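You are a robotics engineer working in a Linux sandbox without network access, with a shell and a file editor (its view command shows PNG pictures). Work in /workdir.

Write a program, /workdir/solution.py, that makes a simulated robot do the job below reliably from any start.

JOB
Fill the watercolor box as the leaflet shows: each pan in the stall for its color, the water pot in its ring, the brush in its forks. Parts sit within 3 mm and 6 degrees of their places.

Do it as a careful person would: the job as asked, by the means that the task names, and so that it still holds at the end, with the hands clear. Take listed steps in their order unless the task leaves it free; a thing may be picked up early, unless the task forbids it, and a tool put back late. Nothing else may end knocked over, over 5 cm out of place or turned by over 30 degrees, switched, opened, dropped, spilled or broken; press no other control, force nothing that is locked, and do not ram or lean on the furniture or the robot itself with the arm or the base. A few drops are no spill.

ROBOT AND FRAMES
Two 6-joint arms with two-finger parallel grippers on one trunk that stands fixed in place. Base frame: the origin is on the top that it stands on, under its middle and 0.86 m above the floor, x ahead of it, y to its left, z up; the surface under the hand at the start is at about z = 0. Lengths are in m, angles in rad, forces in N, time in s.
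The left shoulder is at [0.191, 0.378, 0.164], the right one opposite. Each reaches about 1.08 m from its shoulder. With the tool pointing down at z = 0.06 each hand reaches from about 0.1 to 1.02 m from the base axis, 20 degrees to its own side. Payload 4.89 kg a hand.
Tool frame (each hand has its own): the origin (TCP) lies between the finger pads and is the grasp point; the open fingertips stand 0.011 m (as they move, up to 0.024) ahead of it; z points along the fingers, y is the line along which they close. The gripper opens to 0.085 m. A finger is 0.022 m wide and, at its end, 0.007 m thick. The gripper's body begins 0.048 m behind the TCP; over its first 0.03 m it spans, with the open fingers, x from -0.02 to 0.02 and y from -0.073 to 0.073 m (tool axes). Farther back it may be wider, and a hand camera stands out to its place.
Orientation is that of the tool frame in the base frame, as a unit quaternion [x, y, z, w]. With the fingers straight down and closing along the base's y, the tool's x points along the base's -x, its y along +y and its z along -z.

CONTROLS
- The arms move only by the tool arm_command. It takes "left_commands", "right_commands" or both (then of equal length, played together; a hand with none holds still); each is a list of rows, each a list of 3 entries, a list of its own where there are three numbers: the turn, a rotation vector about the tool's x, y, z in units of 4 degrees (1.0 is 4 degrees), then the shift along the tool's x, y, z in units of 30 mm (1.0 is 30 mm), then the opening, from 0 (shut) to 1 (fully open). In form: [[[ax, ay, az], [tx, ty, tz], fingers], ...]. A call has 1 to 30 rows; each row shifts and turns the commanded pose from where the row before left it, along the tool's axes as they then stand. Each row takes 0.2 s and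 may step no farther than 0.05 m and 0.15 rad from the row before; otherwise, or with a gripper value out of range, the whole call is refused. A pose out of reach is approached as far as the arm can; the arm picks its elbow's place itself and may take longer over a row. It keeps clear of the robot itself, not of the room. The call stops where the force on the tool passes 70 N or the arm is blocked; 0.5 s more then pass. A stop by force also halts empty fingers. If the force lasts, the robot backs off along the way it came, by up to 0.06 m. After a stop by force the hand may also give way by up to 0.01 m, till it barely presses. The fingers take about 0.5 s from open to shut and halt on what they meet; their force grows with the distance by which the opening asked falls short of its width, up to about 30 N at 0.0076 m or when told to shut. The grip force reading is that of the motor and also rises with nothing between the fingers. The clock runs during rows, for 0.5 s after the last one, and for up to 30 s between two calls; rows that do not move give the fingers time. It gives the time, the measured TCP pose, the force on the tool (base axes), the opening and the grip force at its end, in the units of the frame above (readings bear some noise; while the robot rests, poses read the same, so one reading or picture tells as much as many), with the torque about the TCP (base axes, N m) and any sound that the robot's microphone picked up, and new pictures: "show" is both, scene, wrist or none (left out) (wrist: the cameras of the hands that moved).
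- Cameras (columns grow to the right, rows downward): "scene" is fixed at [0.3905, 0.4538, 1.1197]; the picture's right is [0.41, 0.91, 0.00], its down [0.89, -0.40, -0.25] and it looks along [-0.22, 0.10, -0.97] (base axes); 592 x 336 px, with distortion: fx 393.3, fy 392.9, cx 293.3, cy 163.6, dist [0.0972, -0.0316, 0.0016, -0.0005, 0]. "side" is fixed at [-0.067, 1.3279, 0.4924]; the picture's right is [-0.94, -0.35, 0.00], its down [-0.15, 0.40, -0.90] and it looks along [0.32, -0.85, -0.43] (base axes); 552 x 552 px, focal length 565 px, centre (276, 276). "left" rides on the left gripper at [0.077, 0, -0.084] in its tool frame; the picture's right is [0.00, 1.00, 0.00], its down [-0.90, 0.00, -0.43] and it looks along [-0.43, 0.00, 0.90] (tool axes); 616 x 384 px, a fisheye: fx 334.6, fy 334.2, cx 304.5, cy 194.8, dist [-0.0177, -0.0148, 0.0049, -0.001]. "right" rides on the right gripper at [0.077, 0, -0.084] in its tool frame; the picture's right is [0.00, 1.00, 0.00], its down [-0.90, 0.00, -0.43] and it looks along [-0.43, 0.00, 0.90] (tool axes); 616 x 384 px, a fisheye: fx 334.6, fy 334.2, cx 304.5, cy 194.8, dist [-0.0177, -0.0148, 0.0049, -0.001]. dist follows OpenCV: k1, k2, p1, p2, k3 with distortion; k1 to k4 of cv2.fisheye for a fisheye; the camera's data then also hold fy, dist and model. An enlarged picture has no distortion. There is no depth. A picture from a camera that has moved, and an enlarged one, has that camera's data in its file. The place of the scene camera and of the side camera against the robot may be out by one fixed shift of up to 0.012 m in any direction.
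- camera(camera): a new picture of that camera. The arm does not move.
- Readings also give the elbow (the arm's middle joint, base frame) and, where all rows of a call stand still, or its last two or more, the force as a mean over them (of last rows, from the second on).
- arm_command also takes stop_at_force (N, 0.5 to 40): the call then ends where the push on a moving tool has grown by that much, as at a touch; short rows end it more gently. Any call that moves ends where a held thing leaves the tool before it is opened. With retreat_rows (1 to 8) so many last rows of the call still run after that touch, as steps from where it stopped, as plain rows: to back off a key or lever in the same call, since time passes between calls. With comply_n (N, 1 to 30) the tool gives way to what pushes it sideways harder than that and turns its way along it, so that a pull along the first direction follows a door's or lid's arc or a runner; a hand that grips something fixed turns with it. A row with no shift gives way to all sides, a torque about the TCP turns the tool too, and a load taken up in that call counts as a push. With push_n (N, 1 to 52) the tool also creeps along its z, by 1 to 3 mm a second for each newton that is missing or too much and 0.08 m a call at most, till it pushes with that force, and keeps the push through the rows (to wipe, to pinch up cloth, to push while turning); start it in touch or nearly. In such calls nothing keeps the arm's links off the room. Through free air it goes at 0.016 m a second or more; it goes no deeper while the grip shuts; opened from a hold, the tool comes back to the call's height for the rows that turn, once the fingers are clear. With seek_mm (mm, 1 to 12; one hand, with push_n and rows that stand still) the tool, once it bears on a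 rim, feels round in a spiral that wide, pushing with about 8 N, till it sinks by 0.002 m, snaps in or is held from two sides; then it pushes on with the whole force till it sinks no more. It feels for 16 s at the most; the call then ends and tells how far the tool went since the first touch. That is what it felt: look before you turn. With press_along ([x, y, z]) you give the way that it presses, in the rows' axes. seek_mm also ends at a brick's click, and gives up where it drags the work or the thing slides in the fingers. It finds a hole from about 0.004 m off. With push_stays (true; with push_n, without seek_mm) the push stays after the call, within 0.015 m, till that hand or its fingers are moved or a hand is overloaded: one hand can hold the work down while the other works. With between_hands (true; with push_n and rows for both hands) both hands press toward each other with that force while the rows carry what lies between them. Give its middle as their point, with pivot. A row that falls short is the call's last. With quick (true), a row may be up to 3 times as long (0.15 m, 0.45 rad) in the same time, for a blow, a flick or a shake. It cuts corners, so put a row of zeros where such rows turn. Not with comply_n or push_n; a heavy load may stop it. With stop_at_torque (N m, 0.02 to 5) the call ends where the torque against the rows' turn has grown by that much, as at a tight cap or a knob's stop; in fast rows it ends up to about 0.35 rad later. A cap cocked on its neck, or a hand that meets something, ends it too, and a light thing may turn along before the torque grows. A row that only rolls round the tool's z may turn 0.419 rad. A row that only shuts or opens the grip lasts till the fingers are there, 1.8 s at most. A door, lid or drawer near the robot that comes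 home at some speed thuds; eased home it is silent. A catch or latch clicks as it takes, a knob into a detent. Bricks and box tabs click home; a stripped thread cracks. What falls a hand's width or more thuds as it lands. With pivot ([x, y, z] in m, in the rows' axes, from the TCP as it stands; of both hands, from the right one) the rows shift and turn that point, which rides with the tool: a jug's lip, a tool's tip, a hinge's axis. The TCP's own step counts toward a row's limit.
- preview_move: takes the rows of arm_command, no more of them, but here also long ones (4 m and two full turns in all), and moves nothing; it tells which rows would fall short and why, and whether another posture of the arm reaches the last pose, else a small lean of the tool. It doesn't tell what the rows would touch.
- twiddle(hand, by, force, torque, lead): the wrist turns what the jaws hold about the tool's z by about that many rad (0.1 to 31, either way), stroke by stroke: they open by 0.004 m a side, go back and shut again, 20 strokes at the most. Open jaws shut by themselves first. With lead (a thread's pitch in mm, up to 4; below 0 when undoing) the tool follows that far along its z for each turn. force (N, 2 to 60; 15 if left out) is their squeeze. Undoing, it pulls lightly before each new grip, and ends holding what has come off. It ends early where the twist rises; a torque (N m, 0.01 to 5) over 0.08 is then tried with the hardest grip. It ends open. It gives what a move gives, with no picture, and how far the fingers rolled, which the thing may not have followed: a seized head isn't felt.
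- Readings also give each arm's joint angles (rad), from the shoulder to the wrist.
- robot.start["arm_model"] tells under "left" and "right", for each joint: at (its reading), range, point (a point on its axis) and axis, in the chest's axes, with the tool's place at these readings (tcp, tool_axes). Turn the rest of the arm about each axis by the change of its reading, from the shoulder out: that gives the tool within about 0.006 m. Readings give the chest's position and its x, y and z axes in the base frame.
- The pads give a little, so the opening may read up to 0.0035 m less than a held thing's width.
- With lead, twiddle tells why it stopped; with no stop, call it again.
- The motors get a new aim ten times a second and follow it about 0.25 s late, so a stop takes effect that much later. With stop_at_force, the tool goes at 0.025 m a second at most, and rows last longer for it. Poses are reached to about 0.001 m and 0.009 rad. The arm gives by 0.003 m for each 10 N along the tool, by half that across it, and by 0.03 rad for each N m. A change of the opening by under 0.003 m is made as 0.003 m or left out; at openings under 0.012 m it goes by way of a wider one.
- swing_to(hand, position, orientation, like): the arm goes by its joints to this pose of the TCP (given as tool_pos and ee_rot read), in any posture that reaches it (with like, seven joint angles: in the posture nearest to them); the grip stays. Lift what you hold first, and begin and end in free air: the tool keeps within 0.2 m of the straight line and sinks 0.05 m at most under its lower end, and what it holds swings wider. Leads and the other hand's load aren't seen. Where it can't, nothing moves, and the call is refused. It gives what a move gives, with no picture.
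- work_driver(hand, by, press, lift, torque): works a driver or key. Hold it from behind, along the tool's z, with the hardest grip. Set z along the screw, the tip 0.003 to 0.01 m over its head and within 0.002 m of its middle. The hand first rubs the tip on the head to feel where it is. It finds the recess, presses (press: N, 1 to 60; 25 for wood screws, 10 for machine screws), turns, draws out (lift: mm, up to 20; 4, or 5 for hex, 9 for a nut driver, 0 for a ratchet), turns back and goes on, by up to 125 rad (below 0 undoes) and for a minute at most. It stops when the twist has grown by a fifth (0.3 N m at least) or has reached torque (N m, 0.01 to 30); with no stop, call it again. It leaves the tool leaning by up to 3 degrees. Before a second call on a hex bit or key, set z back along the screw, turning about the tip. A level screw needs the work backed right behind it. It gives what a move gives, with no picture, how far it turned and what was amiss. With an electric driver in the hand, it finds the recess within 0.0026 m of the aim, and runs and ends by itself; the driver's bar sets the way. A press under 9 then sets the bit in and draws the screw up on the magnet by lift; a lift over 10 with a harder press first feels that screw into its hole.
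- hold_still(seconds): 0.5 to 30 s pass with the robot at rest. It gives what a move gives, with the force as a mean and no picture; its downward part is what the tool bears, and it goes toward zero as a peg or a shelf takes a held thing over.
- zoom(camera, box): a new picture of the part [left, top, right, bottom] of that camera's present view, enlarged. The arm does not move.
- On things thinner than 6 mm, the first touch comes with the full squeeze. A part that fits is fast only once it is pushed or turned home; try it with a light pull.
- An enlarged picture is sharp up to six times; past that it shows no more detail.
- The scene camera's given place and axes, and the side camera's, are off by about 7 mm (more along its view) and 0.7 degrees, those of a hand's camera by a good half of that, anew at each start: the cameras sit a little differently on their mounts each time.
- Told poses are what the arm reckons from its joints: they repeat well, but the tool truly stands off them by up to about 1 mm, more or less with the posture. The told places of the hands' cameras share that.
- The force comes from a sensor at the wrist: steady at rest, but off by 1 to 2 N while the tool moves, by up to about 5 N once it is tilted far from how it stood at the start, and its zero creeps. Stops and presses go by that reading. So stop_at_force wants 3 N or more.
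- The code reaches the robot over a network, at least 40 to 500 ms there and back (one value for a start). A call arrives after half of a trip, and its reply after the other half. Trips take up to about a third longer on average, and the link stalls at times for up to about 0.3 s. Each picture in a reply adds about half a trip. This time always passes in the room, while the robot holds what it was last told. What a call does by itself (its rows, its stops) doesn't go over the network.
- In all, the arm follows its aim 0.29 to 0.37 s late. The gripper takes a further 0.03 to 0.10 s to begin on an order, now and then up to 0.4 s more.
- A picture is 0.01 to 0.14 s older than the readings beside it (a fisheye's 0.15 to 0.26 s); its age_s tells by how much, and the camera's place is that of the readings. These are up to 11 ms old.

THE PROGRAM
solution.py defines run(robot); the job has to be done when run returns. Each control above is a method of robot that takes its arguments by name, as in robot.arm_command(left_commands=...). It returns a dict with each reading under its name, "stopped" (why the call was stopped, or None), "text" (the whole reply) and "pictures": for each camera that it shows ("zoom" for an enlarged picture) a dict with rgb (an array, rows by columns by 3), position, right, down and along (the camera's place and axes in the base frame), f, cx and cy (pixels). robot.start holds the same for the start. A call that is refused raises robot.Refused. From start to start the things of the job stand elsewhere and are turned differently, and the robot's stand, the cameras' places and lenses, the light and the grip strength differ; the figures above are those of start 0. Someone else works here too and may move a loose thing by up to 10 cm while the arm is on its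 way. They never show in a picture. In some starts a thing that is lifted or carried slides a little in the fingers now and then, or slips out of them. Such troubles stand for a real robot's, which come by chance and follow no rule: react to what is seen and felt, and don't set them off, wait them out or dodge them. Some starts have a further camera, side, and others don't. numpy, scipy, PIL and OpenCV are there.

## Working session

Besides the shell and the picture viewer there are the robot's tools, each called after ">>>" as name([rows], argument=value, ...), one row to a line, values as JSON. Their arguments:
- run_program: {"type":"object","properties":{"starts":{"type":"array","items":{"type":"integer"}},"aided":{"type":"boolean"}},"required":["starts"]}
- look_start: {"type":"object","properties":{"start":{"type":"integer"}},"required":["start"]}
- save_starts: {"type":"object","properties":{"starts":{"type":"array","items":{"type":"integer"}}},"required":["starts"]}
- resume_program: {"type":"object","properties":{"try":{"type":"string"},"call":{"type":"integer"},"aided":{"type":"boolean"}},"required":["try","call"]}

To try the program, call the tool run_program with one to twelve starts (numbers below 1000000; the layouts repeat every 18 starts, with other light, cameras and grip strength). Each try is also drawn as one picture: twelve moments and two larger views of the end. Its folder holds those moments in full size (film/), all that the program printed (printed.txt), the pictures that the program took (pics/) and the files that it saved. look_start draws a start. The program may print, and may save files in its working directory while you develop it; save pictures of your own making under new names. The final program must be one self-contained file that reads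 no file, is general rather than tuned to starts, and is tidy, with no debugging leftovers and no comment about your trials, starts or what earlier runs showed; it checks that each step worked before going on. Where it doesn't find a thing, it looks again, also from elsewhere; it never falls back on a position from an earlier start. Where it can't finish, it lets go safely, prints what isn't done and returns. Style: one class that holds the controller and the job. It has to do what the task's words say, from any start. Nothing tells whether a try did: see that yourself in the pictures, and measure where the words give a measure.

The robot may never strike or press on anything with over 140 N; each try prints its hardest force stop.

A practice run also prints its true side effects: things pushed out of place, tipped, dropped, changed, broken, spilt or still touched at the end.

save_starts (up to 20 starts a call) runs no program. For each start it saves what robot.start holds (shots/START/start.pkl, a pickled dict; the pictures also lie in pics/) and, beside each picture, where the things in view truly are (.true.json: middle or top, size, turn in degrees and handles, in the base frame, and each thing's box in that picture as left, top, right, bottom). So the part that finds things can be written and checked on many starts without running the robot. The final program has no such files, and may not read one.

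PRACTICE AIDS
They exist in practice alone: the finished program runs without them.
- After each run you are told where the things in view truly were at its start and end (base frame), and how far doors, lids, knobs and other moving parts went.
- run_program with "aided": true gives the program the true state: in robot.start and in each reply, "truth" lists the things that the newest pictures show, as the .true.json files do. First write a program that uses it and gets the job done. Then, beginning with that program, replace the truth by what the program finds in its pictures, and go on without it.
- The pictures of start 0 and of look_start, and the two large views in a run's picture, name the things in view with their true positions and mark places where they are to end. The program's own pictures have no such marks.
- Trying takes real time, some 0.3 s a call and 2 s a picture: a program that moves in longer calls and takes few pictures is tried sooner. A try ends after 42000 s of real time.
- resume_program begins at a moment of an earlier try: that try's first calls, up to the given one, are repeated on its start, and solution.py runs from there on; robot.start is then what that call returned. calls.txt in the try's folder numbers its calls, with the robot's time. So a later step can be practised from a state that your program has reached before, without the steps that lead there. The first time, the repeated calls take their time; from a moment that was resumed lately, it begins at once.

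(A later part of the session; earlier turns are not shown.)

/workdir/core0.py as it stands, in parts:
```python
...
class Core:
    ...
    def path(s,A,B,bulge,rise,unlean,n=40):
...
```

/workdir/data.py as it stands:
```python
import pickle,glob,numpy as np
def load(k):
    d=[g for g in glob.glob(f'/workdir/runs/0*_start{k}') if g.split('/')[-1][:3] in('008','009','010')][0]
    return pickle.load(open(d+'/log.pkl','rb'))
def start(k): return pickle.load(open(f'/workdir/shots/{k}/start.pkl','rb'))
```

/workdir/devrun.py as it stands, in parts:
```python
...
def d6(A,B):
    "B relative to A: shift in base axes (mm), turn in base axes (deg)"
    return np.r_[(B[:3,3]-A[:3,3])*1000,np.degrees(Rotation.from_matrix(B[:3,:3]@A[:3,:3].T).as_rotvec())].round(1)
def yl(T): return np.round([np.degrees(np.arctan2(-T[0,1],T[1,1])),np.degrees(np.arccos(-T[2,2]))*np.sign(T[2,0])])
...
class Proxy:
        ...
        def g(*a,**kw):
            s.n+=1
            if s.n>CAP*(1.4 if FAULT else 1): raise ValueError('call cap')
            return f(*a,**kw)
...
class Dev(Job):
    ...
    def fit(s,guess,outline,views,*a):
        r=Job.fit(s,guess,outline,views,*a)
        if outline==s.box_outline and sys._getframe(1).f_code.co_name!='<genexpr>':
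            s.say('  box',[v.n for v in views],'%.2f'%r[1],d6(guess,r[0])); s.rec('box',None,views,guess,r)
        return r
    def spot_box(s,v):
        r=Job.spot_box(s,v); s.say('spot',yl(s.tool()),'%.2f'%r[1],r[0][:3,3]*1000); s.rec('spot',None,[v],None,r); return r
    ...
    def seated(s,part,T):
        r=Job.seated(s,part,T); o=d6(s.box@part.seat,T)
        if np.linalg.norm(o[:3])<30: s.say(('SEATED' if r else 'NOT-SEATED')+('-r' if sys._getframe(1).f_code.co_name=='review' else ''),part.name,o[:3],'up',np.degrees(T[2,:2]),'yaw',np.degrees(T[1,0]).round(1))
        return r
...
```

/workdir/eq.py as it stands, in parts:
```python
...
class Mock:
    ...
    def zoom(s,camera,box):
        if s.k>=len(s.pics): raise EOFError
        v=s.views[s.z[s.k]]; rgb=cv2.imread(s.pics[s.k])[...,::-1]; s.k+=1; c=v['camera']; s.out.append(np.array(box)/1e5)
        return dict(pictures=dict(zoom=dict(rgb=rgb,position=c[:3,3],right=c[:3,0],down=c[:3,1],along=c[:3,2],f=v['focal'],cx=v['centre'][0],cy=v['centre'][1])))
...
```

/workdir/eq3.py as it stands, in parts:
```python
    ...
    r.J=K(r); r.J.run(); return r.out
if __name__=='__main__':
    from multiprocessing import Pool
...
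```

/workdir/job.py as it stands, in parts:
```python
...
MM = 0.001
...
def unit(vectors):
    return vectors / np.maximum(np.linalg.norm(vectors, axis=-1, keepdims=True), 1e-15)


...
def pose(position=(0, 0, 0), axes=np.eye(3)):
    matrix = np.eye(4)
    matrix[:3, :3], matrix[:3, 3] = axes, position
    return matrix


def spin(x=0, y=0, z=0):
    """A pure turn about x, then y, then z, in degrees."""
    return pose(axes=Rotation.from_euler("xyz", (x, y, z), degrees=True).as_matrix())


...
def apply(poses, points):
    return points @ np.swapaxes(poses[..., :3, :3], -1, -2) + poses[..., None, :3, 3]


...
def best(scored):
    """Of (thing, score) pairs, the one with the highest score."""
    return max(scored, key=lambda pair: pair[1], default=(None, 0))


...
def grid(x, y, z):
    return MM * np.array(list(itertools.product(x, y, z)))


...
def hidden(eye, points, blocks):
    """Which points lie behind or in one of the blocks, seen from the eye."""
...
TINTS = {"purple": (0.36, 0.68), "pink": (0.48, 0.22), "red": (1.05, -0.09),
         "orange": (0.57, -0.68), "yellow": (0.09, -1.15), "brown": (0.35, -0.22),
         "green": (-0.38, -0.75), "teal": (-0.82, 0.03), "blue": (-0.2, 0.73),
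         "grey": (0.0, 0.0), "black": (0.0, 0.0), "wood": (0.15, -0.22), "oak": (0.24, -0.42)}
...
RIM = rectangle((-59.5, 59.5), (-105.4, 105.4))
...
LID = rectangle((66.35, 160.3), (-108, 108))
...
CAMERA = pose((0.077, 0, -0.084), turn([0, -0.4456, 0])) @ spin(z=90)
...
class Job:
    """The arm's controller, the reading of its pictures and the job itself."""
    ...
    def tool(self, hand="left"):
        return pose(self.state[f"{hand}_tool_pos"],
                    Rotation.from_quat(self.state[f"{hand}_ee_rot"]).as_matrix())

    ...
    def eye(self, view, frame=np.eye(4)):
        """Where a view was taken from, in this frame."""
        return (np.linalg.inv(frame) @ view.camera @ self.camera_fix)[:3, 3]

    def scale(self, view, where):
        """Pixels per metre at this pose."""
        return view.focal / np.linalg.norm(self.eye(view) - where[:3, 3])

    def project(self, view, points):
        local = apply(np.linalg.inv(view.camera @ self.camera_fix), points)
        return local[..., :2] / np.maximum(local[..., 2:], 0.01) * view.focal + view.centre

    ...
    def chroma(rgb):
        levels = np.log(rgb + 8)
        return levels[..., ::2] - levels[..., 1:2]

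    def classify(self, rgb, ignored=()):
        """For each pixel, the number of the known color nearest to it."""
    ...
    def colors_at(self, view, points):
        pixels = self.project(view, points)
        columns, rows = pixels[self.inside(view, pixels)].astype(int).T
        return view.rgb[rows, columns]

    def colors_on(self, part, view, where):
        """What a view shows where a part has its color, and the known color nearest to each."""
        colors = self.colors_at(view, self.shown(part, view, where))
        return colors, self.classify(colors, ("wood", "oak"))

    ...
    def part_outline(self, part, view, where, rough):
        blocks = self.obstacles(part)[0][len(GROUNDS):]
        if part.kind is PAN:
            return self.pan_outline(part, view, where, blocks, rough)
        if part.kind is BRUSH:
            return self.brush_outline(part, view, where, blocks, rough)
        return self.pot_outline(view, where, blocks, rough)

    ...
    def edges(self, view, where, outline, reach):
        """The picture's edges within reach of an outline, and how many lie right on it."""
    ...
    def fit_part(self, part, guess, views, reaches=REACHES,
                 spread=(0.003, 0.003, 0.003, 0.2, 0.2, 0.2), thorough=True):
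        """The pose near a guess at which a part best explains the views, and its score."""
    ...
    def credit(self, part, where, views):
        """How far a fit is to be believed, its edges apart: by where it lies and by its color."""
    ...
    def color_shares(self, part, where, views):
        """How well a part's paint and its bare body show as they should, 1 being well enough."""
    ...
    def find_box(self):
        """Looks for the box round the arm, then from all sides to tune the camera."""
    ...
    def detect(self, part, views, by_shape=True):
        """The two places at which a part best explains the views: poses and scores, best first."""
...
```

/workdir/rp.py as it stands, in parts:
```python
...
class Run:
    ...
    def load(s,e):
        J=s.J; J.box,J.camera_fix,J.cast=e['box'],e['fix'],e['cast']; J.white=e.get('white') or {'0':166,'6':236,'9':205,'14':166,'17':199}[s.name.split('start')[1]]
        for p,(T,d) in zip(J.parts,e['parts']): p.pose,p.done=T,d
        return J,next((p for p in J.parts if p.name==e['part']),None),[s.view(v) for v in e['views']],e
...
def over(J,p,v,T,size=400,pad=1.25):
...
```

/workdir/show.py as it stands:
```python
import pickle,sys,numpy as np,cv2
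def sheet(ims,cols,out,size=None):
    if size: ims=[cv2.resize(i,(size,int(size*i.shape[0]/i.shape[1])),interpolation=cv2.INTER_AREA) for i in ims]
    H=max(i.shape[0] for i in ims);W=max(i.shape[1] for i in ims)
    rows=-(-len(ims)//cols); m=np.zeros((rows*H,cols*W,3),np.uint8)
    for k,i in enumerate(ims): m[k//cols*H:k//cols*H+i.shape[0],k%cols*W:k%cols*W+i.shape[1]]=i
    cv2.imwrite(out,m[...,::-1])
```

View /workdir/viz/a.png

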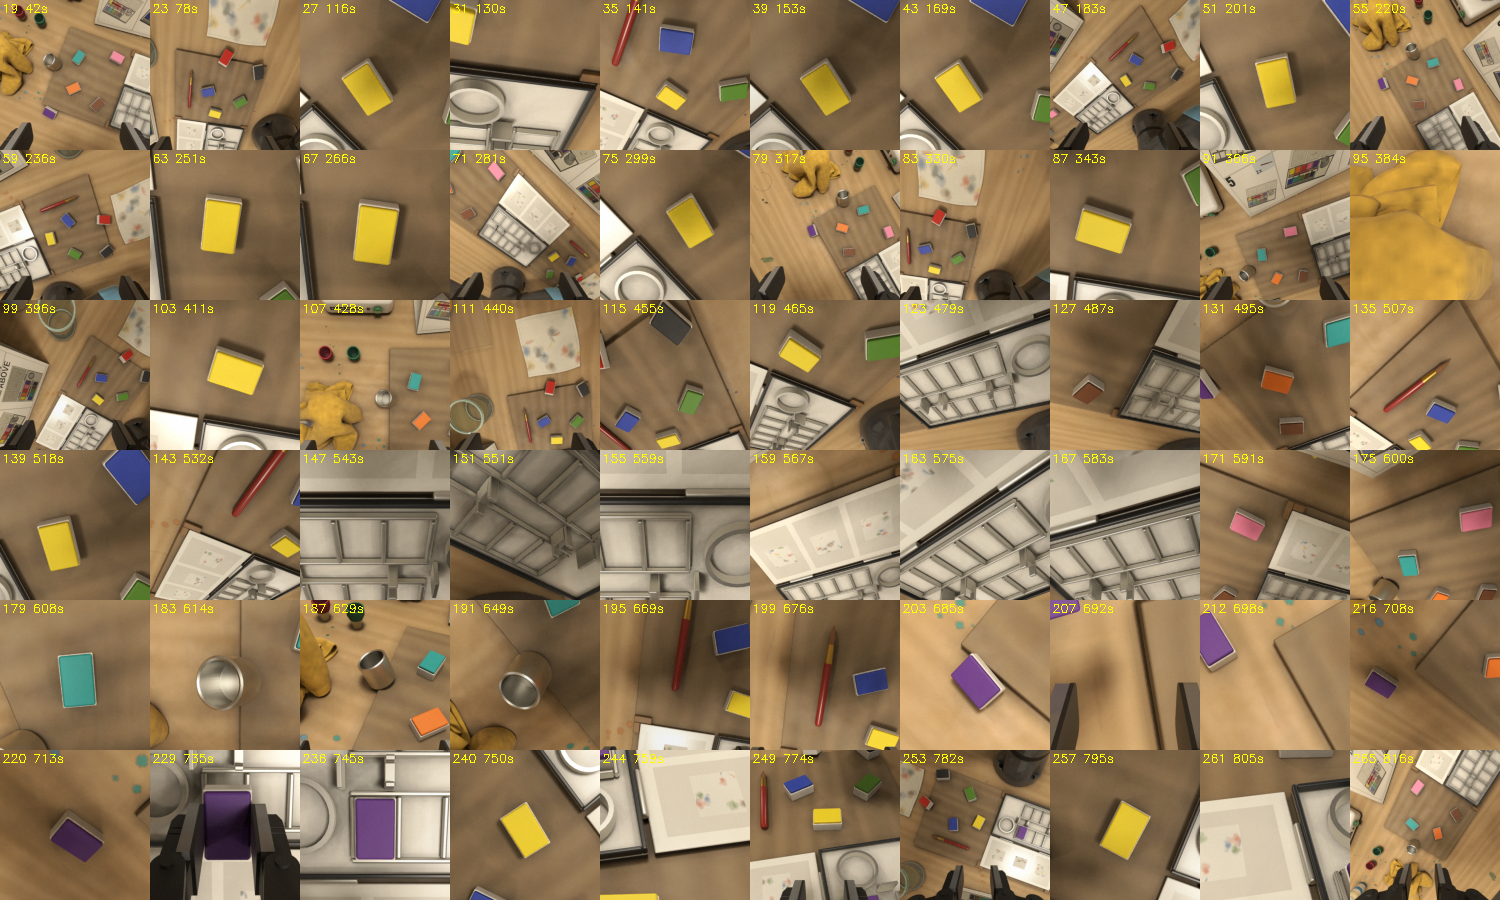

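```bash
cd /workdir && cat > rj.py <<'EOF'
"""replay of a run without a dev log: R=Plain('021_start240'); R.J (box found), R.view(n)"""
import sys,glob,json,pickle,os,numpy as np,cv2
from job import *
from data import start
from rp import over
np.set_printoptions(precision=2,suppress=True,linewidth=200)
class Plain:
    def __init__(s,name):
        d='runs/'+name; s.z=[int(l.split()[0]) for l in open(d+'/calls.txt') if l.split()[-1]=='zoom']
        s.pic=dict(zip(s.z,sorted(glob.glob(d+'/pics/*zoom.png'),key=lambda f:int(f.split('/')[-1].split('_')[0]))))
        J=s.J=Job(SimpleNamespace(start=start(0))); J.state=dict(J.state); c=d+'/cal.pkl'
        if not os.path.exists(c):
            batches=iter([[s.view(n) for n in s.z[:1]],[s.view(n) for n in s.z[1:8]]]); J.inspect=lambda *a,**k:next(batches)
            J.find_box(); pickle.dump((J.box,J.camera_fix,J.cast,J.white),open(c,'wb'))
        J.box,J.camera_fix,J.cast,J.white=pickle.load(open(c,'rb'))
    def view(s,n,opening=.085):
        f=s.pic[n]; p=json.load(open(f[:-4]+'.json')); p['rgb']=cv2.imread(f)[...,::-1]
        cam=pose(p['position'],np.c_[p['right'],p['down'],p['along']]); T=cam@np.linalg.inv(CAMERA)
        s.J.state.update(left_tool_pos=T[:3,3],left_ee_rot=Rotation.from_matrix(T[:3,:3]).as_quat(),left_opening=opening)
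        v=s.J.view(p); v.n=n; return v
    def part(s,name): return next(p for p in s.J.parts if p.name.startswith(name))
EOF
export OMP_NUM_THREADS=1 OPENBLAS_NUM_THREADS=1; cat runs/021_start240/pics/$(ls runs/021_start240/pics | grep zoom.json | head -1) | tr -d ' \n' | cut -c1-500; echo; python - <<'E'
from rj import *
R=Plain('021_start240'); J=R.J; print(J.box[:3,3],J.cast,J.white)
p=R.part('yellow'); ims=[]
for ns in ((27,29),(39,41),(43,45),(51,53),(63,65),(87,89)):
    V=[R.view(n) for n in ns]; g=pose((.275,.368,.016))@spin(z=-8)
    T,sc=J.fit_part(p,g,V); print(ns,round(sc,2),T[:3,3]*1000,T[2,2].round(3),np.round(J.color_shares(p,T,V),2),round(J.credit(p,T,V),2),[np.median(J.colors_on(p,v,T)[0],0) for v in V], [[round(J.edges(v,T,[o],.6*MM).hits/max(1,len(o[0])),2) for o in J.part_outline(p,v,T,False)] for v in V])
    if len(ims)<8: ims+=[over(J,p,v,T,340) for v in V]
cv2.imwrite('viz/a.png',np.vstack([np.hstack(ims[:4]),np.hstack(ims[4:])])[...,::-1])
E
```

```text
{"position":[0.2621,0.5351,0.411],"right":[0.6439,0.7651,0.0025],"down":[0.7373,-0.6212,0.2654],"along":[0.2046,-0.1691,-0.9641],"f":505.8,"cx":301.9,"cy":422.0,"age_s":0.191}

[0.23 0.52 0.01] [ 0.07 -0.13] 202.75256
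(27, 29) 0.99 [274.9  368.55  16.84] 1.0 [1.76 1.  ] 1.0 [array([184.69, 155.08,  48.08], dtype=float32), array([254.01, 232.33,  69.48], dtype=float32)] [[np.float64(1.0), np.float64(0.97)], [np.float64(1.0), np.float64(0.97)]]
(39, 41) 1.0 [274.65 368.61  16.48] 1.0 [1.82 1.  ] 1.0 [array([164.91, 139.18,  40.89], dtype=float32), array([247.81, 215.58,  63.35], dtype=float32)] [[np.float64(1.0), np.float64(1.0)], [np.float64(1.0), np.float64(1.0)]]
(43, 45) 0.99 [274.91 368.91  16.27] 1.0 [1.79 1.  ] 1.0 [array([227.58, 193.68,  59.74], dtype=float32), array([229.87, 200.26,  59.26], dtype=float32)] [[np.float64(1.0), np.float64(1.0)], [np.float64(1.0), np.float64(0.94)]]
(51, 53) 0.88 [274.61 368.79  16.46] 1.0 [1.89 1.  ] 1.0 [array([202.66, 174.69,  48.45], dtype=float32), array([228.26, 198.03,  53.83], dtype=float32)] [[np.float64(1.0), np.float64(1.0)], [np.float64(0.9), np.float64(0.54)]]
(63, 65) 0.99 [274.73 368.74  16.44] 1.0 [1.89 1.  ] 1.0 [array([230.97, 199.62,  51.2 ], dtype=float32), array([240.51, 206.85,  48.2 ], dtype=float32)] [[np.float64(1.0), np.float64(1.0)], [np.float64(0.98), np.float64(1.0)]]
(87, 89) 0.99 [274.72 368.51  16.82] 1.0 [1.53 1.  ] 1.0 [array([231.52, 200.02,  63.25], dtype=float32), array([247.64, 216.91,  68.81], dtype=float32)] [[np.float64(1.0), np.float64(1.0)], [np.float64(1.0), np.float64(0.97)]]
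```

```bash
cd /workdir && export OMP_NUM_THREADS=1 OPENBLAS_NUM_THREADS=1; python - <<'E'
from rj import *
R=Plain('021_start240'); J=R.J
for count,ns in enumerate(((19,21),(23,25)),1):
    V=[R.view(n) for n in ns]
    for p in J.parts:
        if p.score<.8:
            F=J.detect(p,V,False); found=[f for f in F if f[1]>.38]
            p.pose,p.score=best([(p.pose,p.score),*found])
            if found: print(count,p.name,[(round(f[1],2),(f[0][:3,3]*1000).round().tolist()) for f in found])
p=R.part('orange'); names=list(TINTS)
def show(ns,g):
    V=[R.view(n) for n in ns]; T,sc=J.fit_part(p,g,V)
    print(ns,round(sc,2),T[:3,3]*1000,np.round(J.color_shares(p,T,V),2),round(J.credit(p,T,V),2))
    for v in V:
        c,l=J.colors_on(p,v,T); m=np.median(c,0); print('   ',m,J.chroma(m)-J.cast,round(m.mean()/J.white,2),{names[k]:int((l==k).sum()) for k in set(l)})
for ns in ((27,29),(39,41),(43,45)): show(ns,pose((.275,.368,.016))@spin(z=-8))
for ns in ((19,21),(55,57),(79,81),(131,133)): show(ns,pose((.234,.759,.016))@spin(z=134))
E
```

```text
1 purple pan [(np.float64(0.92), [146.0, 800.0, 13.0])]
1 orange pan [(np.float64(0.78), [234.0, 759.0, 17.0])]
1 pink pan [(np.float64(0.84), [357.0, 673.0, 18.0])]
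1 black pan [(np.float64(0.41), [295.0, 583.0, 29.0]), (np.float64(0.41), [296.0, 613.0, 30.0])]
1 teal pan [(np.float64(0.66), [321.0, 774.0, 19.0])]
1 brown pan [(np.float64(0.8), [214.0, 680.0, 17.0]), (np.float64(0.43), [483.0, 722.0, 21.0])]
1 water pot [(np.float64(0.54), [283.0, 838.0, 24.0]), (np.float64(0.39), [276.0, 857.0, 31.0])]
1 brush [(np.float64(0.39), [375.0, 964.0, 13.0])]
2 orange pan [(np.float64(0.84), [276.0, 368.0, 18.0]), (np.float64(0.67), [232.0, 742.0, 24.0])]
2 red pan [(np.float64(0.83), [272.0, 207.0, 17.0])]
2 yellow pan [(np.float64(0.38), [272.0, 360.0, 20.0])]
2 black pan [(np.float64(0.83), [182.0, 226.0, 18.0]), (np.float64(0.45), [485.0, 475.0, 18.0])]
2 teal pan [(np.float64(0.63), [317.0, 758.0, 24.0]), (np.float64(0.61), [323.0, 774.0, 18.0])]
2 green pan [(np.float64(0.94), [208.0, 319.0, 17.0]), (np.float64(0.39), [385.0, 915.0, 20.0])]
2 blue pan [(np.float64(0.96), [305.0, 302.0, 17.0]), (np.float64(0.38), [529.0, 706.0, 18.0])]
2 brush [(np.float64(0.59), [357.0, 355.0, 10.0]), (np.float64(0.39), [276.0, 209.0, 32.0])]
(27, 29) 0.21 [274.9  368.64  16.9 ] [0.22 1.  ] 0.22
    [183.48 153.65  47.77] [ 0.1  -0.93] 0.63 {'orange': 9, 'yellow': 83, 'brown': 16}
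    [253.62 231.84  69.73] [ 0.02 -1.  ] 0.91 {'orange': 13, 'yellow': 95}
(39, 41) 0.09 [274.74 368.41  16.8 ] [0.15 1.  ] 0.15
    [175.1  147.41  44.15] [ 0.1  -0.96] 0.6 {'grey': 2, 'orange': 3, 'yellow': 81, 'brown': 22}
    [247.14 214.64  63.92] [ 0.07 -1.  ] 0.86 {'orange': 12, 'yellow': 96}
(43, 45) 0.16 [275.02 368.48  16.85] [0.26 1.  ] 0.26
    [230.77 197.88  61.16] [ 0.08 -0.96] 0.81 {'grey': 10, 'orange': 5, 'yellow': 78, 'brown': 15}
    [228.24 199.25  59.63] [ 0.06 -0.99] 0.8 {'orange': 20, 'yellow': 86, 'brown': 2}
(19, 21) 0.76 [233.51 759.34  16.78] [1.36 1.  ] 1.0
    [229.42 133.78  72.51] [ 0.45 -0.44] 0.72 {'grey': 2, 'orange': 77, 'brown': 29}
    [220.69 115.51  50.09] [ 0.55 -0.62] 0.64 {'orange': 61, 'brown': 47}
(55, 57) 0.85 [233.76 758.86  15.43] [1.44 1.  ] 1.0
    [232.18 135.27  71.47] [ 0.45 -0.46] 0.72 {'orange': 79, 'brown': 29}
    [188.61  97.04  42.74] [ 0.56 -0.6 ] 0.54 {'orange': 68, 'brown': 40}
(79, 81) 0.8 [233.57 759.07  18.2 ] [1.36 1.  ] 1.0
    [228.18 137.46  73.03] [ 0.42 -0.45] 0.72 {'grey': 2, 'orange': 79, 'brown': 27}
    [202.6  110.85  50.32] [ 0.51 -0.58] 0.6 {'orange': 59, 'brown': 49}
(131, 133) 1.0 [234.45 759.62  16.74] [1.91 1.  ] 1.0
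    [155.72  75.49  25.24] [ 0.61 -0.79] 0.42 {'orange': 89, 'brown': 19}
    [194.05  92.27  31.2 ] [ 0.63 -0.81] 0.52 {'orange': 106, 'brown': 2}
```

```bash
cd /workdir && cat data.py | cut -c1-200; python - <<'E'
from data import *
l,t=load(6); print(len(t)); print([ (x.get('name'),) for x in t][:14]); print(t[0])
E
grep -n "def true_pose\|def tp\|^def " dev.py | head -20; ls runs | cut -c1-3 | uniq -c | tail -9
```

```text
import pickle,glob,numpy as np
def load(k):
    d=[g for g in glob.glob(f'/workdir/runs/0*_start{k}') if g.split('/')[-1][:3] in('008','009','010')][0]
    return pickle.load(open(d+'/log.pkl','rb'))
def start(k): return pickle.load(open(f'/workdir/shots/{k}/start.pkl','rb'))
25
[('paint pan',), ('paint pan',), ('paint pan',), ('paint pan',), ('paint pan',), ('paint pan',), ('paint pan',), ('paint pan',), ('paint pan',), ('paint pan',), ('water pot',), ('pocket brush',), ('airbrush colour cup',), ('airbrush colour cup',)]
{'name': 'paint pan', 'centre': [0.275, 0.368, 0.016], 'size': [0.024, 0.036, 0.016], 'yaw': -98.0, 'tilt': 0, 'foot_top_z': [0.008, 0.024]}
6:def mk(J,e,w=0.085):
9:def draw(J,v,where,outline,im=None,k=1):
16:def setup(k):
      4 013
      1 014
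     12 015
      6 016
     12 017
      4 018
      6 019
     12 020
     12 021
```

```bash
cd /workdir && cat > col1.py <<'EOF'
"""colours of the pans at their true start places in the survey views, and in the first close views"""
from rj import *
from data import load
NAMES='yellow orange red pink purple blue teal green brown black'.split()
def work(name):
    k=int(name.split('start')[1])%18; t=load(k)[1]; R=Plain(name); J=R.J; out=[]; seen={}
    for i,n in enumerate(R.z[8:110]):
        p=json.load(open(R.pic[n][:-4]+'.json')); far=i<4; v=None
        for c,x in zip(NAMES,t):
            T=pose(x['centre'])@spin(z=x['yaw']+90)
            if x['tilt']>5 or seen.get(c,0)>=2 and not far: continue
            d=np.array(x['centre'])-p['position']
            if not far and (np.linalg.norm(d)>.28 or unit(d)@p['along']<.998): continue
            v=v or R.view(n); pts=apply(T,grid(range(-12,13,4),range(-7,8,3),[8]))
            if hidden(J.eye(v),pts,v.blocks).any(): continue
            col=J.colors_at(v,pts)
            if len(col)==len(pts): out.append((name,n,c,far,col,J.cast,J.white)); seen[c]=seen.get(c,0)+(not far)
    return out
if __name__=='__main__':
    from multiprocessing import Pool
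    names=[g[5:] for g in sorted(glob.glob('runs/02[01]_*')+glob.glob('runs/01[79]_*'))]
    pickle.dump(sum(Pool(2).map(work,names,1),[]),open('col.pkl','wb'))
EOF
export OMP_NUM_THREADS=1 OPENBLAS_NUM_THREADS=1; time timeout 575 python col1.py; cat > col2.py <<'EOF'
from rj import *
from collections import Counter
D=pickle.load(open('col.pkl','rb')); J=Job(SimpleNamespace(start=start(0))); names=list(TINTS)
def table(classify):
  for far in (True,False):
    for c in names[:9]+['black']:
        S=[d for d in D if d[2]==c and d[3]==far]; ch=[];lv=[];bad=Counter()
        for name,n,_,_,col,J.cast,J.white in S:
            m=np.median(col,0); ch.append(J.chroma(m)-J.cast); lv.append(m.mean()/J.white); l=classify(J,col); top=Counter(l).most_common(1)[0][0]
            if (l==names.index(c)).mean()<.7: bad[names[Counter(l[l!=names.index(c)]).most_common(1)[0][0]]]+=1
        ch=np.array(ch); print('far ' if far else 'near',c.ljust(7),len(S),'r',np.quantile(ch[:,0],[.03,.5,.97]),'b',np.quantile(ch[:,1],[.03,.5,.97]),'lv',np.quantile(lv,[.03,.5,.97]),dict(bad))
if __name__=='__main__': table(lambda J,c:J.classify(c))
EOF
python col2.py
```

```text
far  purple  66 r [0.3  0.35 0.41] b [0.54 0.66 0.73] lv [0.36 0.52 0.6 ] {}
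far  pink    77 r [0.38 0.5  0.55] b [0.2  0.23 0.25] lv [0.63 0.86 1.  ] {}
far  red     47 r [0.9  1.01 1.12] b [-0.11 -0.06 -0.  ] lv [0.39 0.48 0.54] {}
far  orange  69 r [0.48 0.58 0.65] b [-0.85 -0.65 -0.49] lv [0.5  0.69 0.78] {'oak': 1}
far  yellow  68 r [0.06 0.09 0.11] b [-1.28 -1.08 -0.94] lv [0.65 0.8  0.91] {'orange': 1}
far  brown   85 r [0.3  0.34 0.38] b [-0.32 -0.21 -0.16] lv [0.27 0.42 0.51] {}
far  green   50 r [-0.4  -0.36 -0.32] b [-0.8  -0.68 -0.53] lv [0.39 0.46 0.55] {}
far  teal    88 r [-0.93 -0.82 -0.63] b [-0.01  0.03  0.04] lv [0.35 0.58 0.69] {'grey': 1}
far  blue    52 r [-0.23 -0.19 -0.15] b [0.64 0.71 0.77] lv [0.39 0.46 0.54] {}
far  black   63 r [-0.02 -0.01  0.01] b [0.01 0.04 0.05] lv [0.22 0.29 0.36] {}
near purple  2 r [0.37 0.39 0.42] b [0.61 0.66 0.72] lv [0.36 0.39 0.42] {}
near pink    2 r [0.5  0.52 0.54] b [0.23 0.23 0.24] lv [0.7  0.78 0.85] {}
near red     3 r [0.15 0.16 0.86] b [-0.23 -0.22 -0.07] lv [0.42 0.46 0.49] {'wood': 2}
near orange  7 r [0.59 0.63 0.66] b [-0.91 -0.78 -0.7 ] lv [0.42 0.48 0.58] {}
near yellow  24 r [0.09 0.1  0.13] b [-1.32 -1.18 -0.97] lv [0.52 0.69 0.8 ] {}
real	1m46.766s
user	3m22.255s
sys	0m2.005s
Traceback (most recent call last):
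  File "/workdir/col2.py", line 12, in <module>
    if __name__=='__main__': table(lambda J,c:J.classify(c))
                             ~~~~~^^^^^^^^^^^^^^^^^^^^^^^^^^
  File "/workdir/col2.py", line 11, in table
    ch=np.array(ch); print('far ' if far else 'near',c.ljust(7),len(S),'r',np.quantile(ch[:,0],[.03,.5,.97]),'b',np.quantile(ch[:,1],[.03,.5,.97]),'lv',np.quantile(lv,[.03,.5,.97]),dict(bad))
                                                                                       ~~^^^^^
IndexError: too many indices for array: array is 1-dimensional, but 2 were indexed
```

```bash
cd /workdir && export OMP_NUM_THREADS=1 OPENBLAS_NUM_THREADS=1; python - <<'E'
from col2 import *
for name,n,c,far,col,J.cast,J.white in D:
    l=J.classify(col)
    if far and (l==names.index(c)).mean()<.85 or (name.endswith('240') and c=='yellow' and far):
        m=np.median(col,0); print(name,n,c,m,J.cast,round(J.white),J.chroma(m)-J.cast,dict(Counter(names[k] for k in l)))
R=Plain('021_start240'); J=R.J; p=R.part('orange'); V=[R.view(n) for n in (23,25)]
for T,sc in J.detect(p,V,False):
    print(sc,T[:3,3]*1000,T[2,2],J.color_shares(p,T,V),[dict(Counter(names[k] for k in J.colors_on(p,v,T)[1])) for v in V])
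E
```

```text
019_start214 25 purple [112.08  69.77 125.99] [ 0.07 -0.1 ] 197 [0.36 0.64] {'pink': 6, 'purple': 28, 'grey': 1}
020_start222 25 yellow [235.4  198.95  64.11] [ 0.08 -0.15] 171 [ 0.08 -0.9 ] {'orange': 25, 'yellow': 10}
020_start222 25 teal [ 87.61 141.31 119.57] [ 0.08 -0.15] 171 [-0.53 -0.  ] {'grey': 8, 'teal': 27}
021_start230 25 brown [100.93  68.58  49.78] [ 0.07 -0.16] 150 [ 0.28 -0.12] {'brown': 29, 'wood': 6}
021_start232 25 orange [168.28  91.38  44.9 ] [ 0.07 -0.17] 145 [ 0.5  -0.47] {'orange': 27, 'brown': 4, 'wood': 4}
021_start233 21 brown [73.4  41.93 21.63] [ 0.08 -0.15] 168 [ 0.41 -0.37] {'brown': 25, 'oak': 10}
021_start235 25 purple [113.93  73.83 115.71] [ 0.07 -0.14] 194 [0.33 0.56] {'pink': 6, 'purple': 29}
021_start237 25 purple [89.81 61.19 91.19] [ 0.06 -0.15] 151 [0.29 0.51] {'pink': 7, 'purple': 28}
021_start237 25 teal [ 80.09 110.08  90.77] [ 0.06 -0.15] 151 [-0.35 -0.03] {'grey': 24, 'teal': 11}
021_start239 23 yellow [254.78 218.35  57.8 ] [ 0.07 -0.18] 211 [ 0.08 -1.06] {'yellow': 29, 'orange': 6}
021_start239 25 yellow [244.92 207.96  63.93] [ 0.07 -0.18] 211 [ 0.08 -0.92] {'orange': 8, 'yellow': 27}
021_start239 25 orange [226.89 131.48  63.68] [ 0.07 -0.18] 211 [ 0.45 -0.49] {'wood': 1, 'brown': 6, 'oak': 13, 'orange': 15}
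021_start239 25 purple [123.06  81.51 120.2 ] [ 0.07 -0.18] 211 [0.31 0.54] {'purple': 28, 'pink': 2, 'grey': 5}
021_start239 25 teal [ 87.93 158.39 131.73] [ 0.07 -0.18] 211 [-0.62  0.  ] {'grey': 6, 'teal': 29}
021_start239 25 brown [137.27  92.18  59.21] [ 0.07 -0.18] 211 [ 0.3  -0.22] {'wood': 8, 'brown': 27}
021_start240 23 yellow [247.26 216.33  69.08] [ 0.07 -0.13] 203 [ 0.06 -0.94] {'yellow': 35}
021_start240 25 yellow [253.86 229.32  73.1 ] [ 0.07 -0.13] 203 [ 0.03 -0.94] {'yellow': 33, 'orange': 2}
0.8440860215053764 [275.74 367.9   17.86] 0.9993990155983121 [np.float64(1.1448140900195694), 1] [{'orange': 51, 'yellow': 44, 'brown': 13}, {'orange': 66, 'yellow': 41, 'brown': 1}]
0.6666666666666666 [231.83 741.89  24.23] 0.9990848031016626 [np.float64(1.4995131450827652), 1] [{}, {'orange': 77, 'brown': 26}]
```

```bash
cd /workdir && cat > sheet.py <<'EOF'
import sys,glob,cv2,numpy as np
d='runs/'+sys.argv[1]; a,b,st=map(int,sys.argv[2:5])
z=[(int(l.split()[0]),float(l.split()[1])) for l in open(d+'/calls.txt') if l.split()[-1]=='zoom']
P=sorted(glob.glob(d+'/pics/*zoom.png'),key=lambda f:int(f.split('/')[-1].split('_')[0])); T=[]; S=110
for (n,t),f in list(zip(z,P))[a:b:st]:
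    im=cv2.imread(f); k=min(S/im.shape[1],S/im.shape[0]); im=cv2.resize(im,None,fx=k,fy=k,interpolation=cv2.INTER_AREA)
    c=np.zeros((S,S,3),np.uint8); c[:im.shape[0],:im.shape[1]]=im[:S,:S]; cv2.putText(c,'%d %ds'%(n,t),(2,12),0,.4,(0,255,255),1); T.append(c)
T+=[0*T[0]]*(-len(T)%12)
cv2.imwrite('viz/a.png',np.vstack([np.hstack(T[i:i+12]) for i in range(0,len(T),12)]))
EOF
python sheet.py 021_start239 8 176 2
```

```text
(no output)
```

View /workdir/viz/a.png

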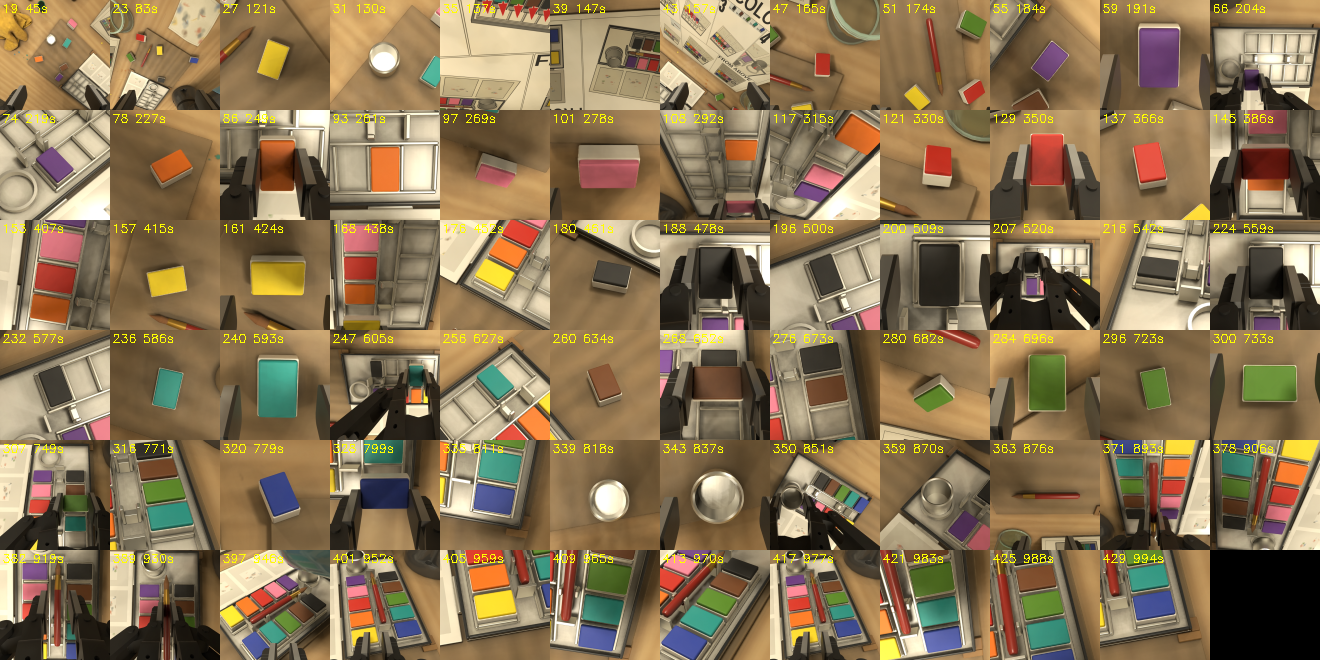

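```bash
cd /workdir && export OMP_NUM_THREADS=1 OPENBLAS_NUM_THREADS=1; python - <<'E'
from rj import *
from devrun import d6
R=Plain('021_start239'); J=R.J; print(J.box[:3,3]*1000,d6(np.eye(4),J.camera_fix)); z=R.z
p=R.part('black'); ims=[]
for n in (196,216,232):
    i=z.index(n)
    for ns in ((z[i-1],n),(n,z[i+1])):
        if ns[1]-ns[0]>2: continue
        V=[R.view(k,.028) for k in ns]; T,sc=J.fit_part(p,J.box@p.seat,V)
        print(ns,round(sc,2),d6(J.box@p.seat,T),J.seated(p,T))
        if len(ims)<6 and sc>.6: ims+=[over(J,p,v,T,330,1.6) for v in V]
for n in z:
    if n in (66,207,247,307,350) or n in (397,399,401,403):
        T,sc=J.fit(J.box,J.box_outline,[R.view(n,.028)],(2,1,.5),(.002,.002,.0003,.002,.002,.004)); print('box',n,round(sc,2),d6(J.box,T))
ims+=[0*ims[0]]*(6-len(ims))
cv2.imwrite('viz/a.png',np.vstack([np.hstack(ims[:3]),np.hstack(ims[3:])])[...,::-1])
E
sed -n '186,197p' runs/021_start239/calls.txt | tr '\n' ';'
```

```text
[230.52 517.08  13.27] [-1.1  4.1 -1.1 -0.2  0.1 -0.4]
(196, 198) 0.99 [-1.3  1.8 -1.8 -0.9 -0.1  0. ] True
(214, 216) 0.99 [-0.1  2.  -1.7 -1.  -0.1  0.1] True
(216, 218) 0.73 [ 0.4  3.1 -2.8 -0.4 -0.1  0.2] False
(232, 234) 0.99 [-0.1  0.6 -1.5 -1.1 -0.2  0.1] True
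box 66 0.68 [ 0.   2.  -0.  -0.1 -0.   0.1]
box 207 0.58 [-0.7  0.3  0.1  0.   0.  -0.1]
box 247 0.58 [ 1.4  1.5  0.2 -0.  -0.   0. ]
box 307 0.92 [-1.3  2.1  0.3 -0.  -0.   0. ]
box 350 0.49 [ 0.5  1.6 -0.  -0.  -0.   0.1]
box 397 0.79 [-0.7 -0.   0.1 -0.  -0.1  0.2]
box 399 0.79 [-0.9  0.6  0.1 -0.1 -0.   0.1]
box 401 0.79 [-1.1  1.3  0.4 -0.   0.   0.1]
box 403 0.8 [-0.4  0.5 -0.  -0.   0.  -0.1]
186 476.6 s arm_command;187 478.6 s arm_command;188 478.9 s zoom;189 479.4 s zoom;190 482.3 s arm_command;191 484.2 s arm_command;192 494.0 s arm_command;193 495.8 s arm_command;194 498.2 s arm_command;195 500.1 s arm_command;196 500.4 s zoom;197 503.9 s arm_command;
```

View /workdir/viz/a.png

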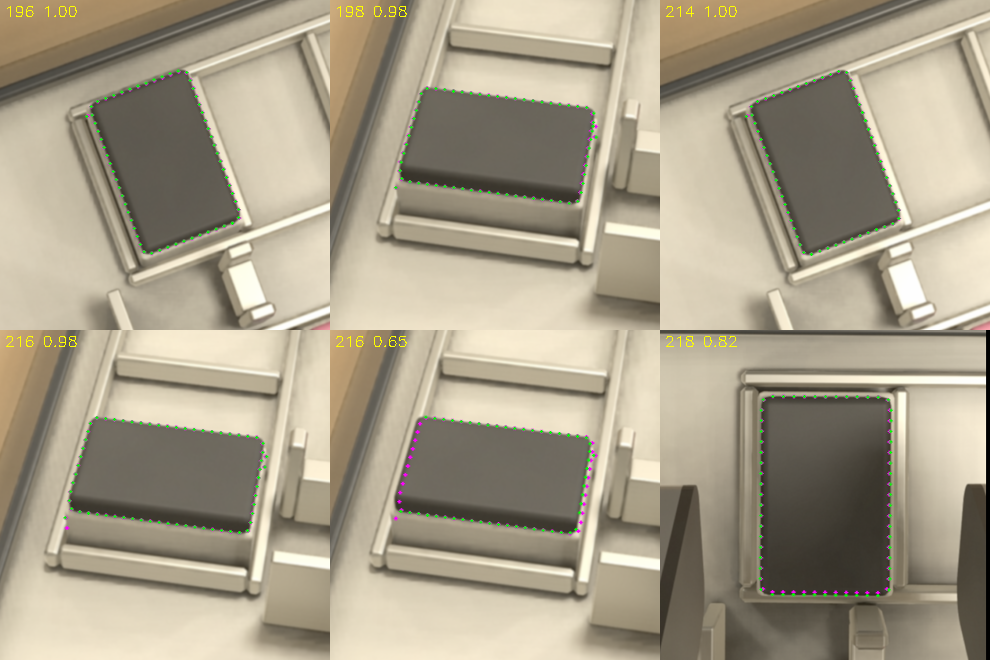

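```bash
cd /workdir && cat > ca1.py <<'EOF'
"""caches the box sightings of each run"""
from rj import *
from devrun import d6
def work(name):
    R=Plain(name); J=R.J; box,fix=J.box,J.camera_fix; J.camera_fix=np.eye(4); S=[]
    for n in R.z[:8]:
        v=R.view(n); T,sc=J.spot_box(v); S.append((n,T,sc))
    return name,box,fix,S
if __name__=='__main__':
    from multiprocessing import Pool
    names=[g[5:] for g in sorted(glob.glob('runs/02[01]_*')+glob.glob('runs/01[79]_*'))]
    O=Pool(2).map(work,names,1); pickle.dump(O,open('sight.pkl','wb'))
    for name,box,fix,S in O: print(name[4:],d6(pose((.23065,.52,.012)),box)[[0,1,2,5]],d6(np.eye(4),fix),np.array([s[2] for s in S]))
EOF
export OMP_NUM_THREADS=1 OPENBLAS_NUM_THREADS=1; time python ca1.py | sed 's/  */ /g; s/0\././g'
```

```text
start200 [ 1.3 .2 -.1 .2] [-1.8 .4 -4.6 .1 . .2] [.95 .94 .95 .91 .97 .89 .98 .97]
start201 [ 1.3 -.1 .3 . ] [-4. 3.4 -7.1 .2 .5 .1] [.82 .93 .88 .98 .97 .97 .98 .98]
start202 [-1.5 -1.2 .5 -.1] [ 3.6 .3 7. -.1 .5 -.1] [.93 .94 .95 .95 .9 .94 .93 .98]
start203 [ 1.4 -.6 -.2 -.3] [ 3.1 1.8 -.8 .1 -.3 .1] [.95 .95 .95 .98 .91 .98 .97 .98]
start204 [-.2 -1.5 . .1] [-2.2 -3.6 -2.5 .4 -.1 .4] [.96 .94 .95 .98 .91 .97 .97 .98]
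start205 [-.8 .4 .2 .2] [-3. .1 -3.8 -.5 .5 .2] [.95 .96 .89 .99 .98 .97 .98 .98]
start206 [ 1.2 -.1 .3 -.2] [ 1.7 .7 1.7 -.3 .1 .2] [.94 .94 .95 .92 .98 .91 .98 .98]
start207 [-.3 .3 .3 . ] [-2. .4 -3.5 .1 -.1 .1] [.95 .94 .95 .98 .89 .97 .95 .98]
start208 [ .1 1.3 .2 -.1] [ 1.1 4.9 -6. .2 -.4 -.1] [.94 .92 .94 .9 .98 .88 .98 .96]
start209 [-.6 -.6 -.2 -. ] [-.7 1.1 -.1 . .1 .1] [.85 .94 .89 .99 .98 .98 .98 .99]
start210 [ .2 .1 .2 -.4] [ 2.4 .3 -8.6 .2 -.2 -. ] [.96 .93 .94 .98 .91 .97 .96 .98]
start211 [ .4 -.1 .3 -.1] [-.2 -.8 -4.8 .1 .1 .2] [.95 .94 .95 .98 .89 .97 .96 .98]
start212 [ .3 .8 -.1 -.3] [ -.3 -6.2 -1.1 -.1 .1 .1] [.96 .94 .93 .98 .98 .82 .91 .76]
start213 [ .5 -1. -.1 -.1] [-.4 -2.2 -6.7 .4 -.5 -.3] [.96 .94 .95 .97 .93 .97 .92 .96]
start214 [ .7 -.8 -.1 -.2] [ 3. 5.5 .4 . -.2 .6] [.94 .93 .95 .97 .91 .97 .9 .96]
start215 [ .8 -.5 .5 -. ] [ .1 2.7 -4.7 . -. -. ] [.95 .93 .95 .98 .95 .85 .91 .93]
start216 [1.3 .3 .3 .1] [-.2 .8 -6.4 .3 -.1 -.1] [.96 .94 .95 .98 .98 .86 .94 .94]
start217 [ 1.5 -.3 -.2 -. ] [-3.2 -.1 -.8 .1 -.3 .2] [.94 .93 .94 .98 .95 .98 .89 .96]
start218 [ .9 -1.1 -.6 .1] [-1.2 -1.2 -5.1 .3 -.2 -. ] [.97 .94 .95 .97 .94 .97 .91 .97]
start219 [-.6 .3 -.1 . ] [ 4.6 1.5 . -.1 -. .2] [.85 .97 .89 .98 .91 .98 .95 .98]
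start220 [ .4 -.8 .3 -.2] [ 1.7 1.8 2. .1 -.1 -.3] [.96 .94 .94 .97 .97 .84 .92 .96]
start221 [ .7 -1. .7 .1] [ 2.1 2.8 -3.2 -.1 .2 -.2] [.95 .93 .95 .98 .95 .84 .88 .98]
start222 [-.7 -.8 .2 -.1] [ .3 -3. 3.6 .5 .4 -. ] [.95 .96 .95 .97 .97 .92 .97 .92]
start223 [-.5 -.2 .2 .1] [ .3 -2.3 -4.8 .4 . . ] [.95 .93 .94 .98 .94 .97 .91 .96]
start224 [1.1 .1 .3 .1] [-.6 -4.2 .6 .3 .1 -.1] [.95 .93 .95 .98 .94 .97 .91 .96]
start225 [ 1.2 -.1 .4 -.1] [ .6 -2.9 -.4 -.2 -.1 -.1] [.95 .94 .94 .97 .98 .85 .89 .93]
start226 [-.6 -.9 .4 -.1] [-2. 2.7 2.6 -.2 .2 .2] [.95 .93 .94 .98 .94 .98 .88 .96]
start227 [-.5 -.9 .3 -.1] [-.4 -1.1 2.3 .4 -.1 -. ] [.95 .93 .94 .97 .98 .85 .92 .93]
start228 [ .4 -.9 .4 -.1] [ .4 -6.4 6.8 .2 .3 .3] [.96 .95 .94 .96 .97 .92 .96 .93]
start229 [ 1.1 -.5 -.1 -.1] [-1.1 -3.1 -8.3 .2 -.1 -. ] [.95 .94 .93 .98 .98 .87 .91 .93]
start230 [ .5 -.3 .3 . ] [ 4.1 -1.7 -2.1 .2 -.1 .2] [.96 .95 .94 .97 .97 .92 .97 .92]
start231 [-1.2 .7 . .1] [ 4.4 -.4 -4.3 .2 .1 . ] [.96 .95 .95 .97 .92 .98 .95 .97]
start232 [ .2 .4 -.1 .1] [-2.3 1.2 3.6 .2 -.1 -.2] [.97 .99 .95 .97 .97 .88 .92 .92]
start233 [-.4 .2 -.1 -.1] [-7. -2.1 3.2 .1 -.3 -.3] [.97 .96 .95 .98 .97 .91 .92 .92]
start234 [ .2 -.8 .1 -.1] [ 2. -1.4 1.3 .1 -.1 -.1] [.95 .95 .95 .97 .98 .82 .91 .92]
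start235 [-.8 .2 .6 .2] [ .6 1.9 8.8 .1 -. .3] [.91 .96 .9 .97 .99 .86 .95 .98]
start236 [-.7 -.2 .1 . ] [-2.7 2.1 -2.3 -.1 -.1 .2] [.72 .89 .83 .99 .92 .93 .91 .93]
start237 [ .5 -1. -.1 -. ] [ .5 -.9 6.9 -. .1 -.4] [.94 .97 .89 .98 .93 .98 .97 .93]
start238 [-.2 1.4 .4 .2] [-.6 -2.4 -5.3 -.1 -.1 .2] [.96 .94 .95 .98 .97 .86 .9 .93]
start239 [-.1 -2.9 1.3 .8] [-1.1 4.1 -1.1 -.2 .1 -.4] [.87 .93 .88 .97 .97 .86 .96 .97]
start240 [ .2 .9 .6 -.3] [ 3.4 2.3 -11.3 .1 .2 .2] [.93 .93 .93 .97 .96 .91 .96 .92]
start241 [ 1.3 -.5 .1 .3] [-4.3 .4 2.7 -.4 -.3 .2] [.95 .95 .94 .97 .93 .98 .88 .97]
real	1m42.121s
user	3m14.079s
sys	0m1.022s
```

```bash
cd /workdir && export OMP_NUM_THREADS=1 OPENBLAS_NUM_THREADS=1; python - <<'E'
from rj import *
from devrun import d6,yl
O={o[0]:o for o in pickle.load(open('sight.pkl','rb'))}
for name in ('021_start239','021_start237'):
    _,box,fix,S=O[name]; R=Plain(name); J=R.J; corners=np.r_[RIM,LID[[0,3]]]
    for n,T,sc in S:
        v=R.view(n); J.camera_fix=np.eye(4); seen=J.project(v,apply(T,corners)); J.camera_fix=fix
        r=(J.project(v,apply(box,corners))-seen)/J.scale(v,box)*1000
        T2,s2=J.fit(box,J.box_outline,[v],(3,2,1,.5),(.003,.003,.0003,.002,.002,.01))
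        print(n,round(sc,2),yl(J.tool()),(J.eye(v)*1000).round(),'res mm',r.mean(0),np.abs(r).max().round(1),'refit',round(s2,2),d6(box,T2)[[0,1,5]])
E
```

```text
3 0.87 [ 0. 25.] [365. 519. 404.] res mm [0.49 0.15] 0.7 refit 0.87 [-0.2 -0.4  0. ]
5 0.93 [20. 10.] [262. 513. 314.] res mm [-0.06 -0.04] 0.3 refit 0.95 [ 0.   0.1 -0. ]
7 0.88 [-40.  40.] [379. 426. 279.] res mm [-0.26  0.09] 0.4 refit 0.88 [-0.   0.3  0. ]
9 0.97 [-100.   55.] [236. 315. 235.] res mm [ 0.73 -0.15] 1.2 refit 0.97 [-0.8  0.4 -0. ]
11 0.97 [80. 40.] [298. 655. 280.] res mm [ 0.06 -0.44] 0.8 refit 0.98 [0.3 0.6 0. ]
13 0.86 [140.  55.] [116. 651. 235.] res mm [1.17 0.39] 1.6 refit 0.85 [0.9 1.  0. ]
15 0.96 [-160.  -20.] [424. 575. 267.] res mm [-1.06  0.17] 1.6 refit 0.96 [ 0.6 -1.  -0.2]
17 0.97 [140. -35.] [444. 376. 218.] res mm [-1.44 -0.1 ] 2.7 refit 0.94 [-1.4 -0.8 -0.3]
3 0.94 [-0. 10.] [258. 521. 406.] res mm [-0.1   0.15] 0.2 refit 0.94 [-0.2  0.1  0. ]
5 0.97 [-0. 10.] [263. 519. 305.] res mm [-0.16 -0.23] 0.4 refit 0.96 [0.2 0.1 0. ]
7 0.89 [-60.  40.] [347. 401. 274.] res mm [ 0.3  -0.02] 0.4 refit 0.89 [-0.2 -0.1  0. ]
9 0.98 [60. 40.] [344. 634. 273.] res mm [-0.05  0.23] 0.3 refit 0.98 [-0.1 -0.1  0. ]
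11 0.93 [120.  55.] [179. 688. 230.] res mm [ 0.41 -0.08] 0.5 refit 0.93 [0.3 0.2 0. ]
13 0.98 [-180.  -20.] [437. 517. 258.] res mm [-0.17 -0.05] 0.2 refit 0.98 [ 0.  -0.2 -0. ]
15 0.97 [-160.  -35.] [482. 592. 209.] res mm [0.01 0.2 ] 0.3 refit 0.97 [ 0.4  0.  -0. ]
17 0.93 [120. -35.] [387. 330. 208.] res mm [-0.22 -0.11] 0.5 refit 0.93 [-0.1 -0.1 -0. ]
```

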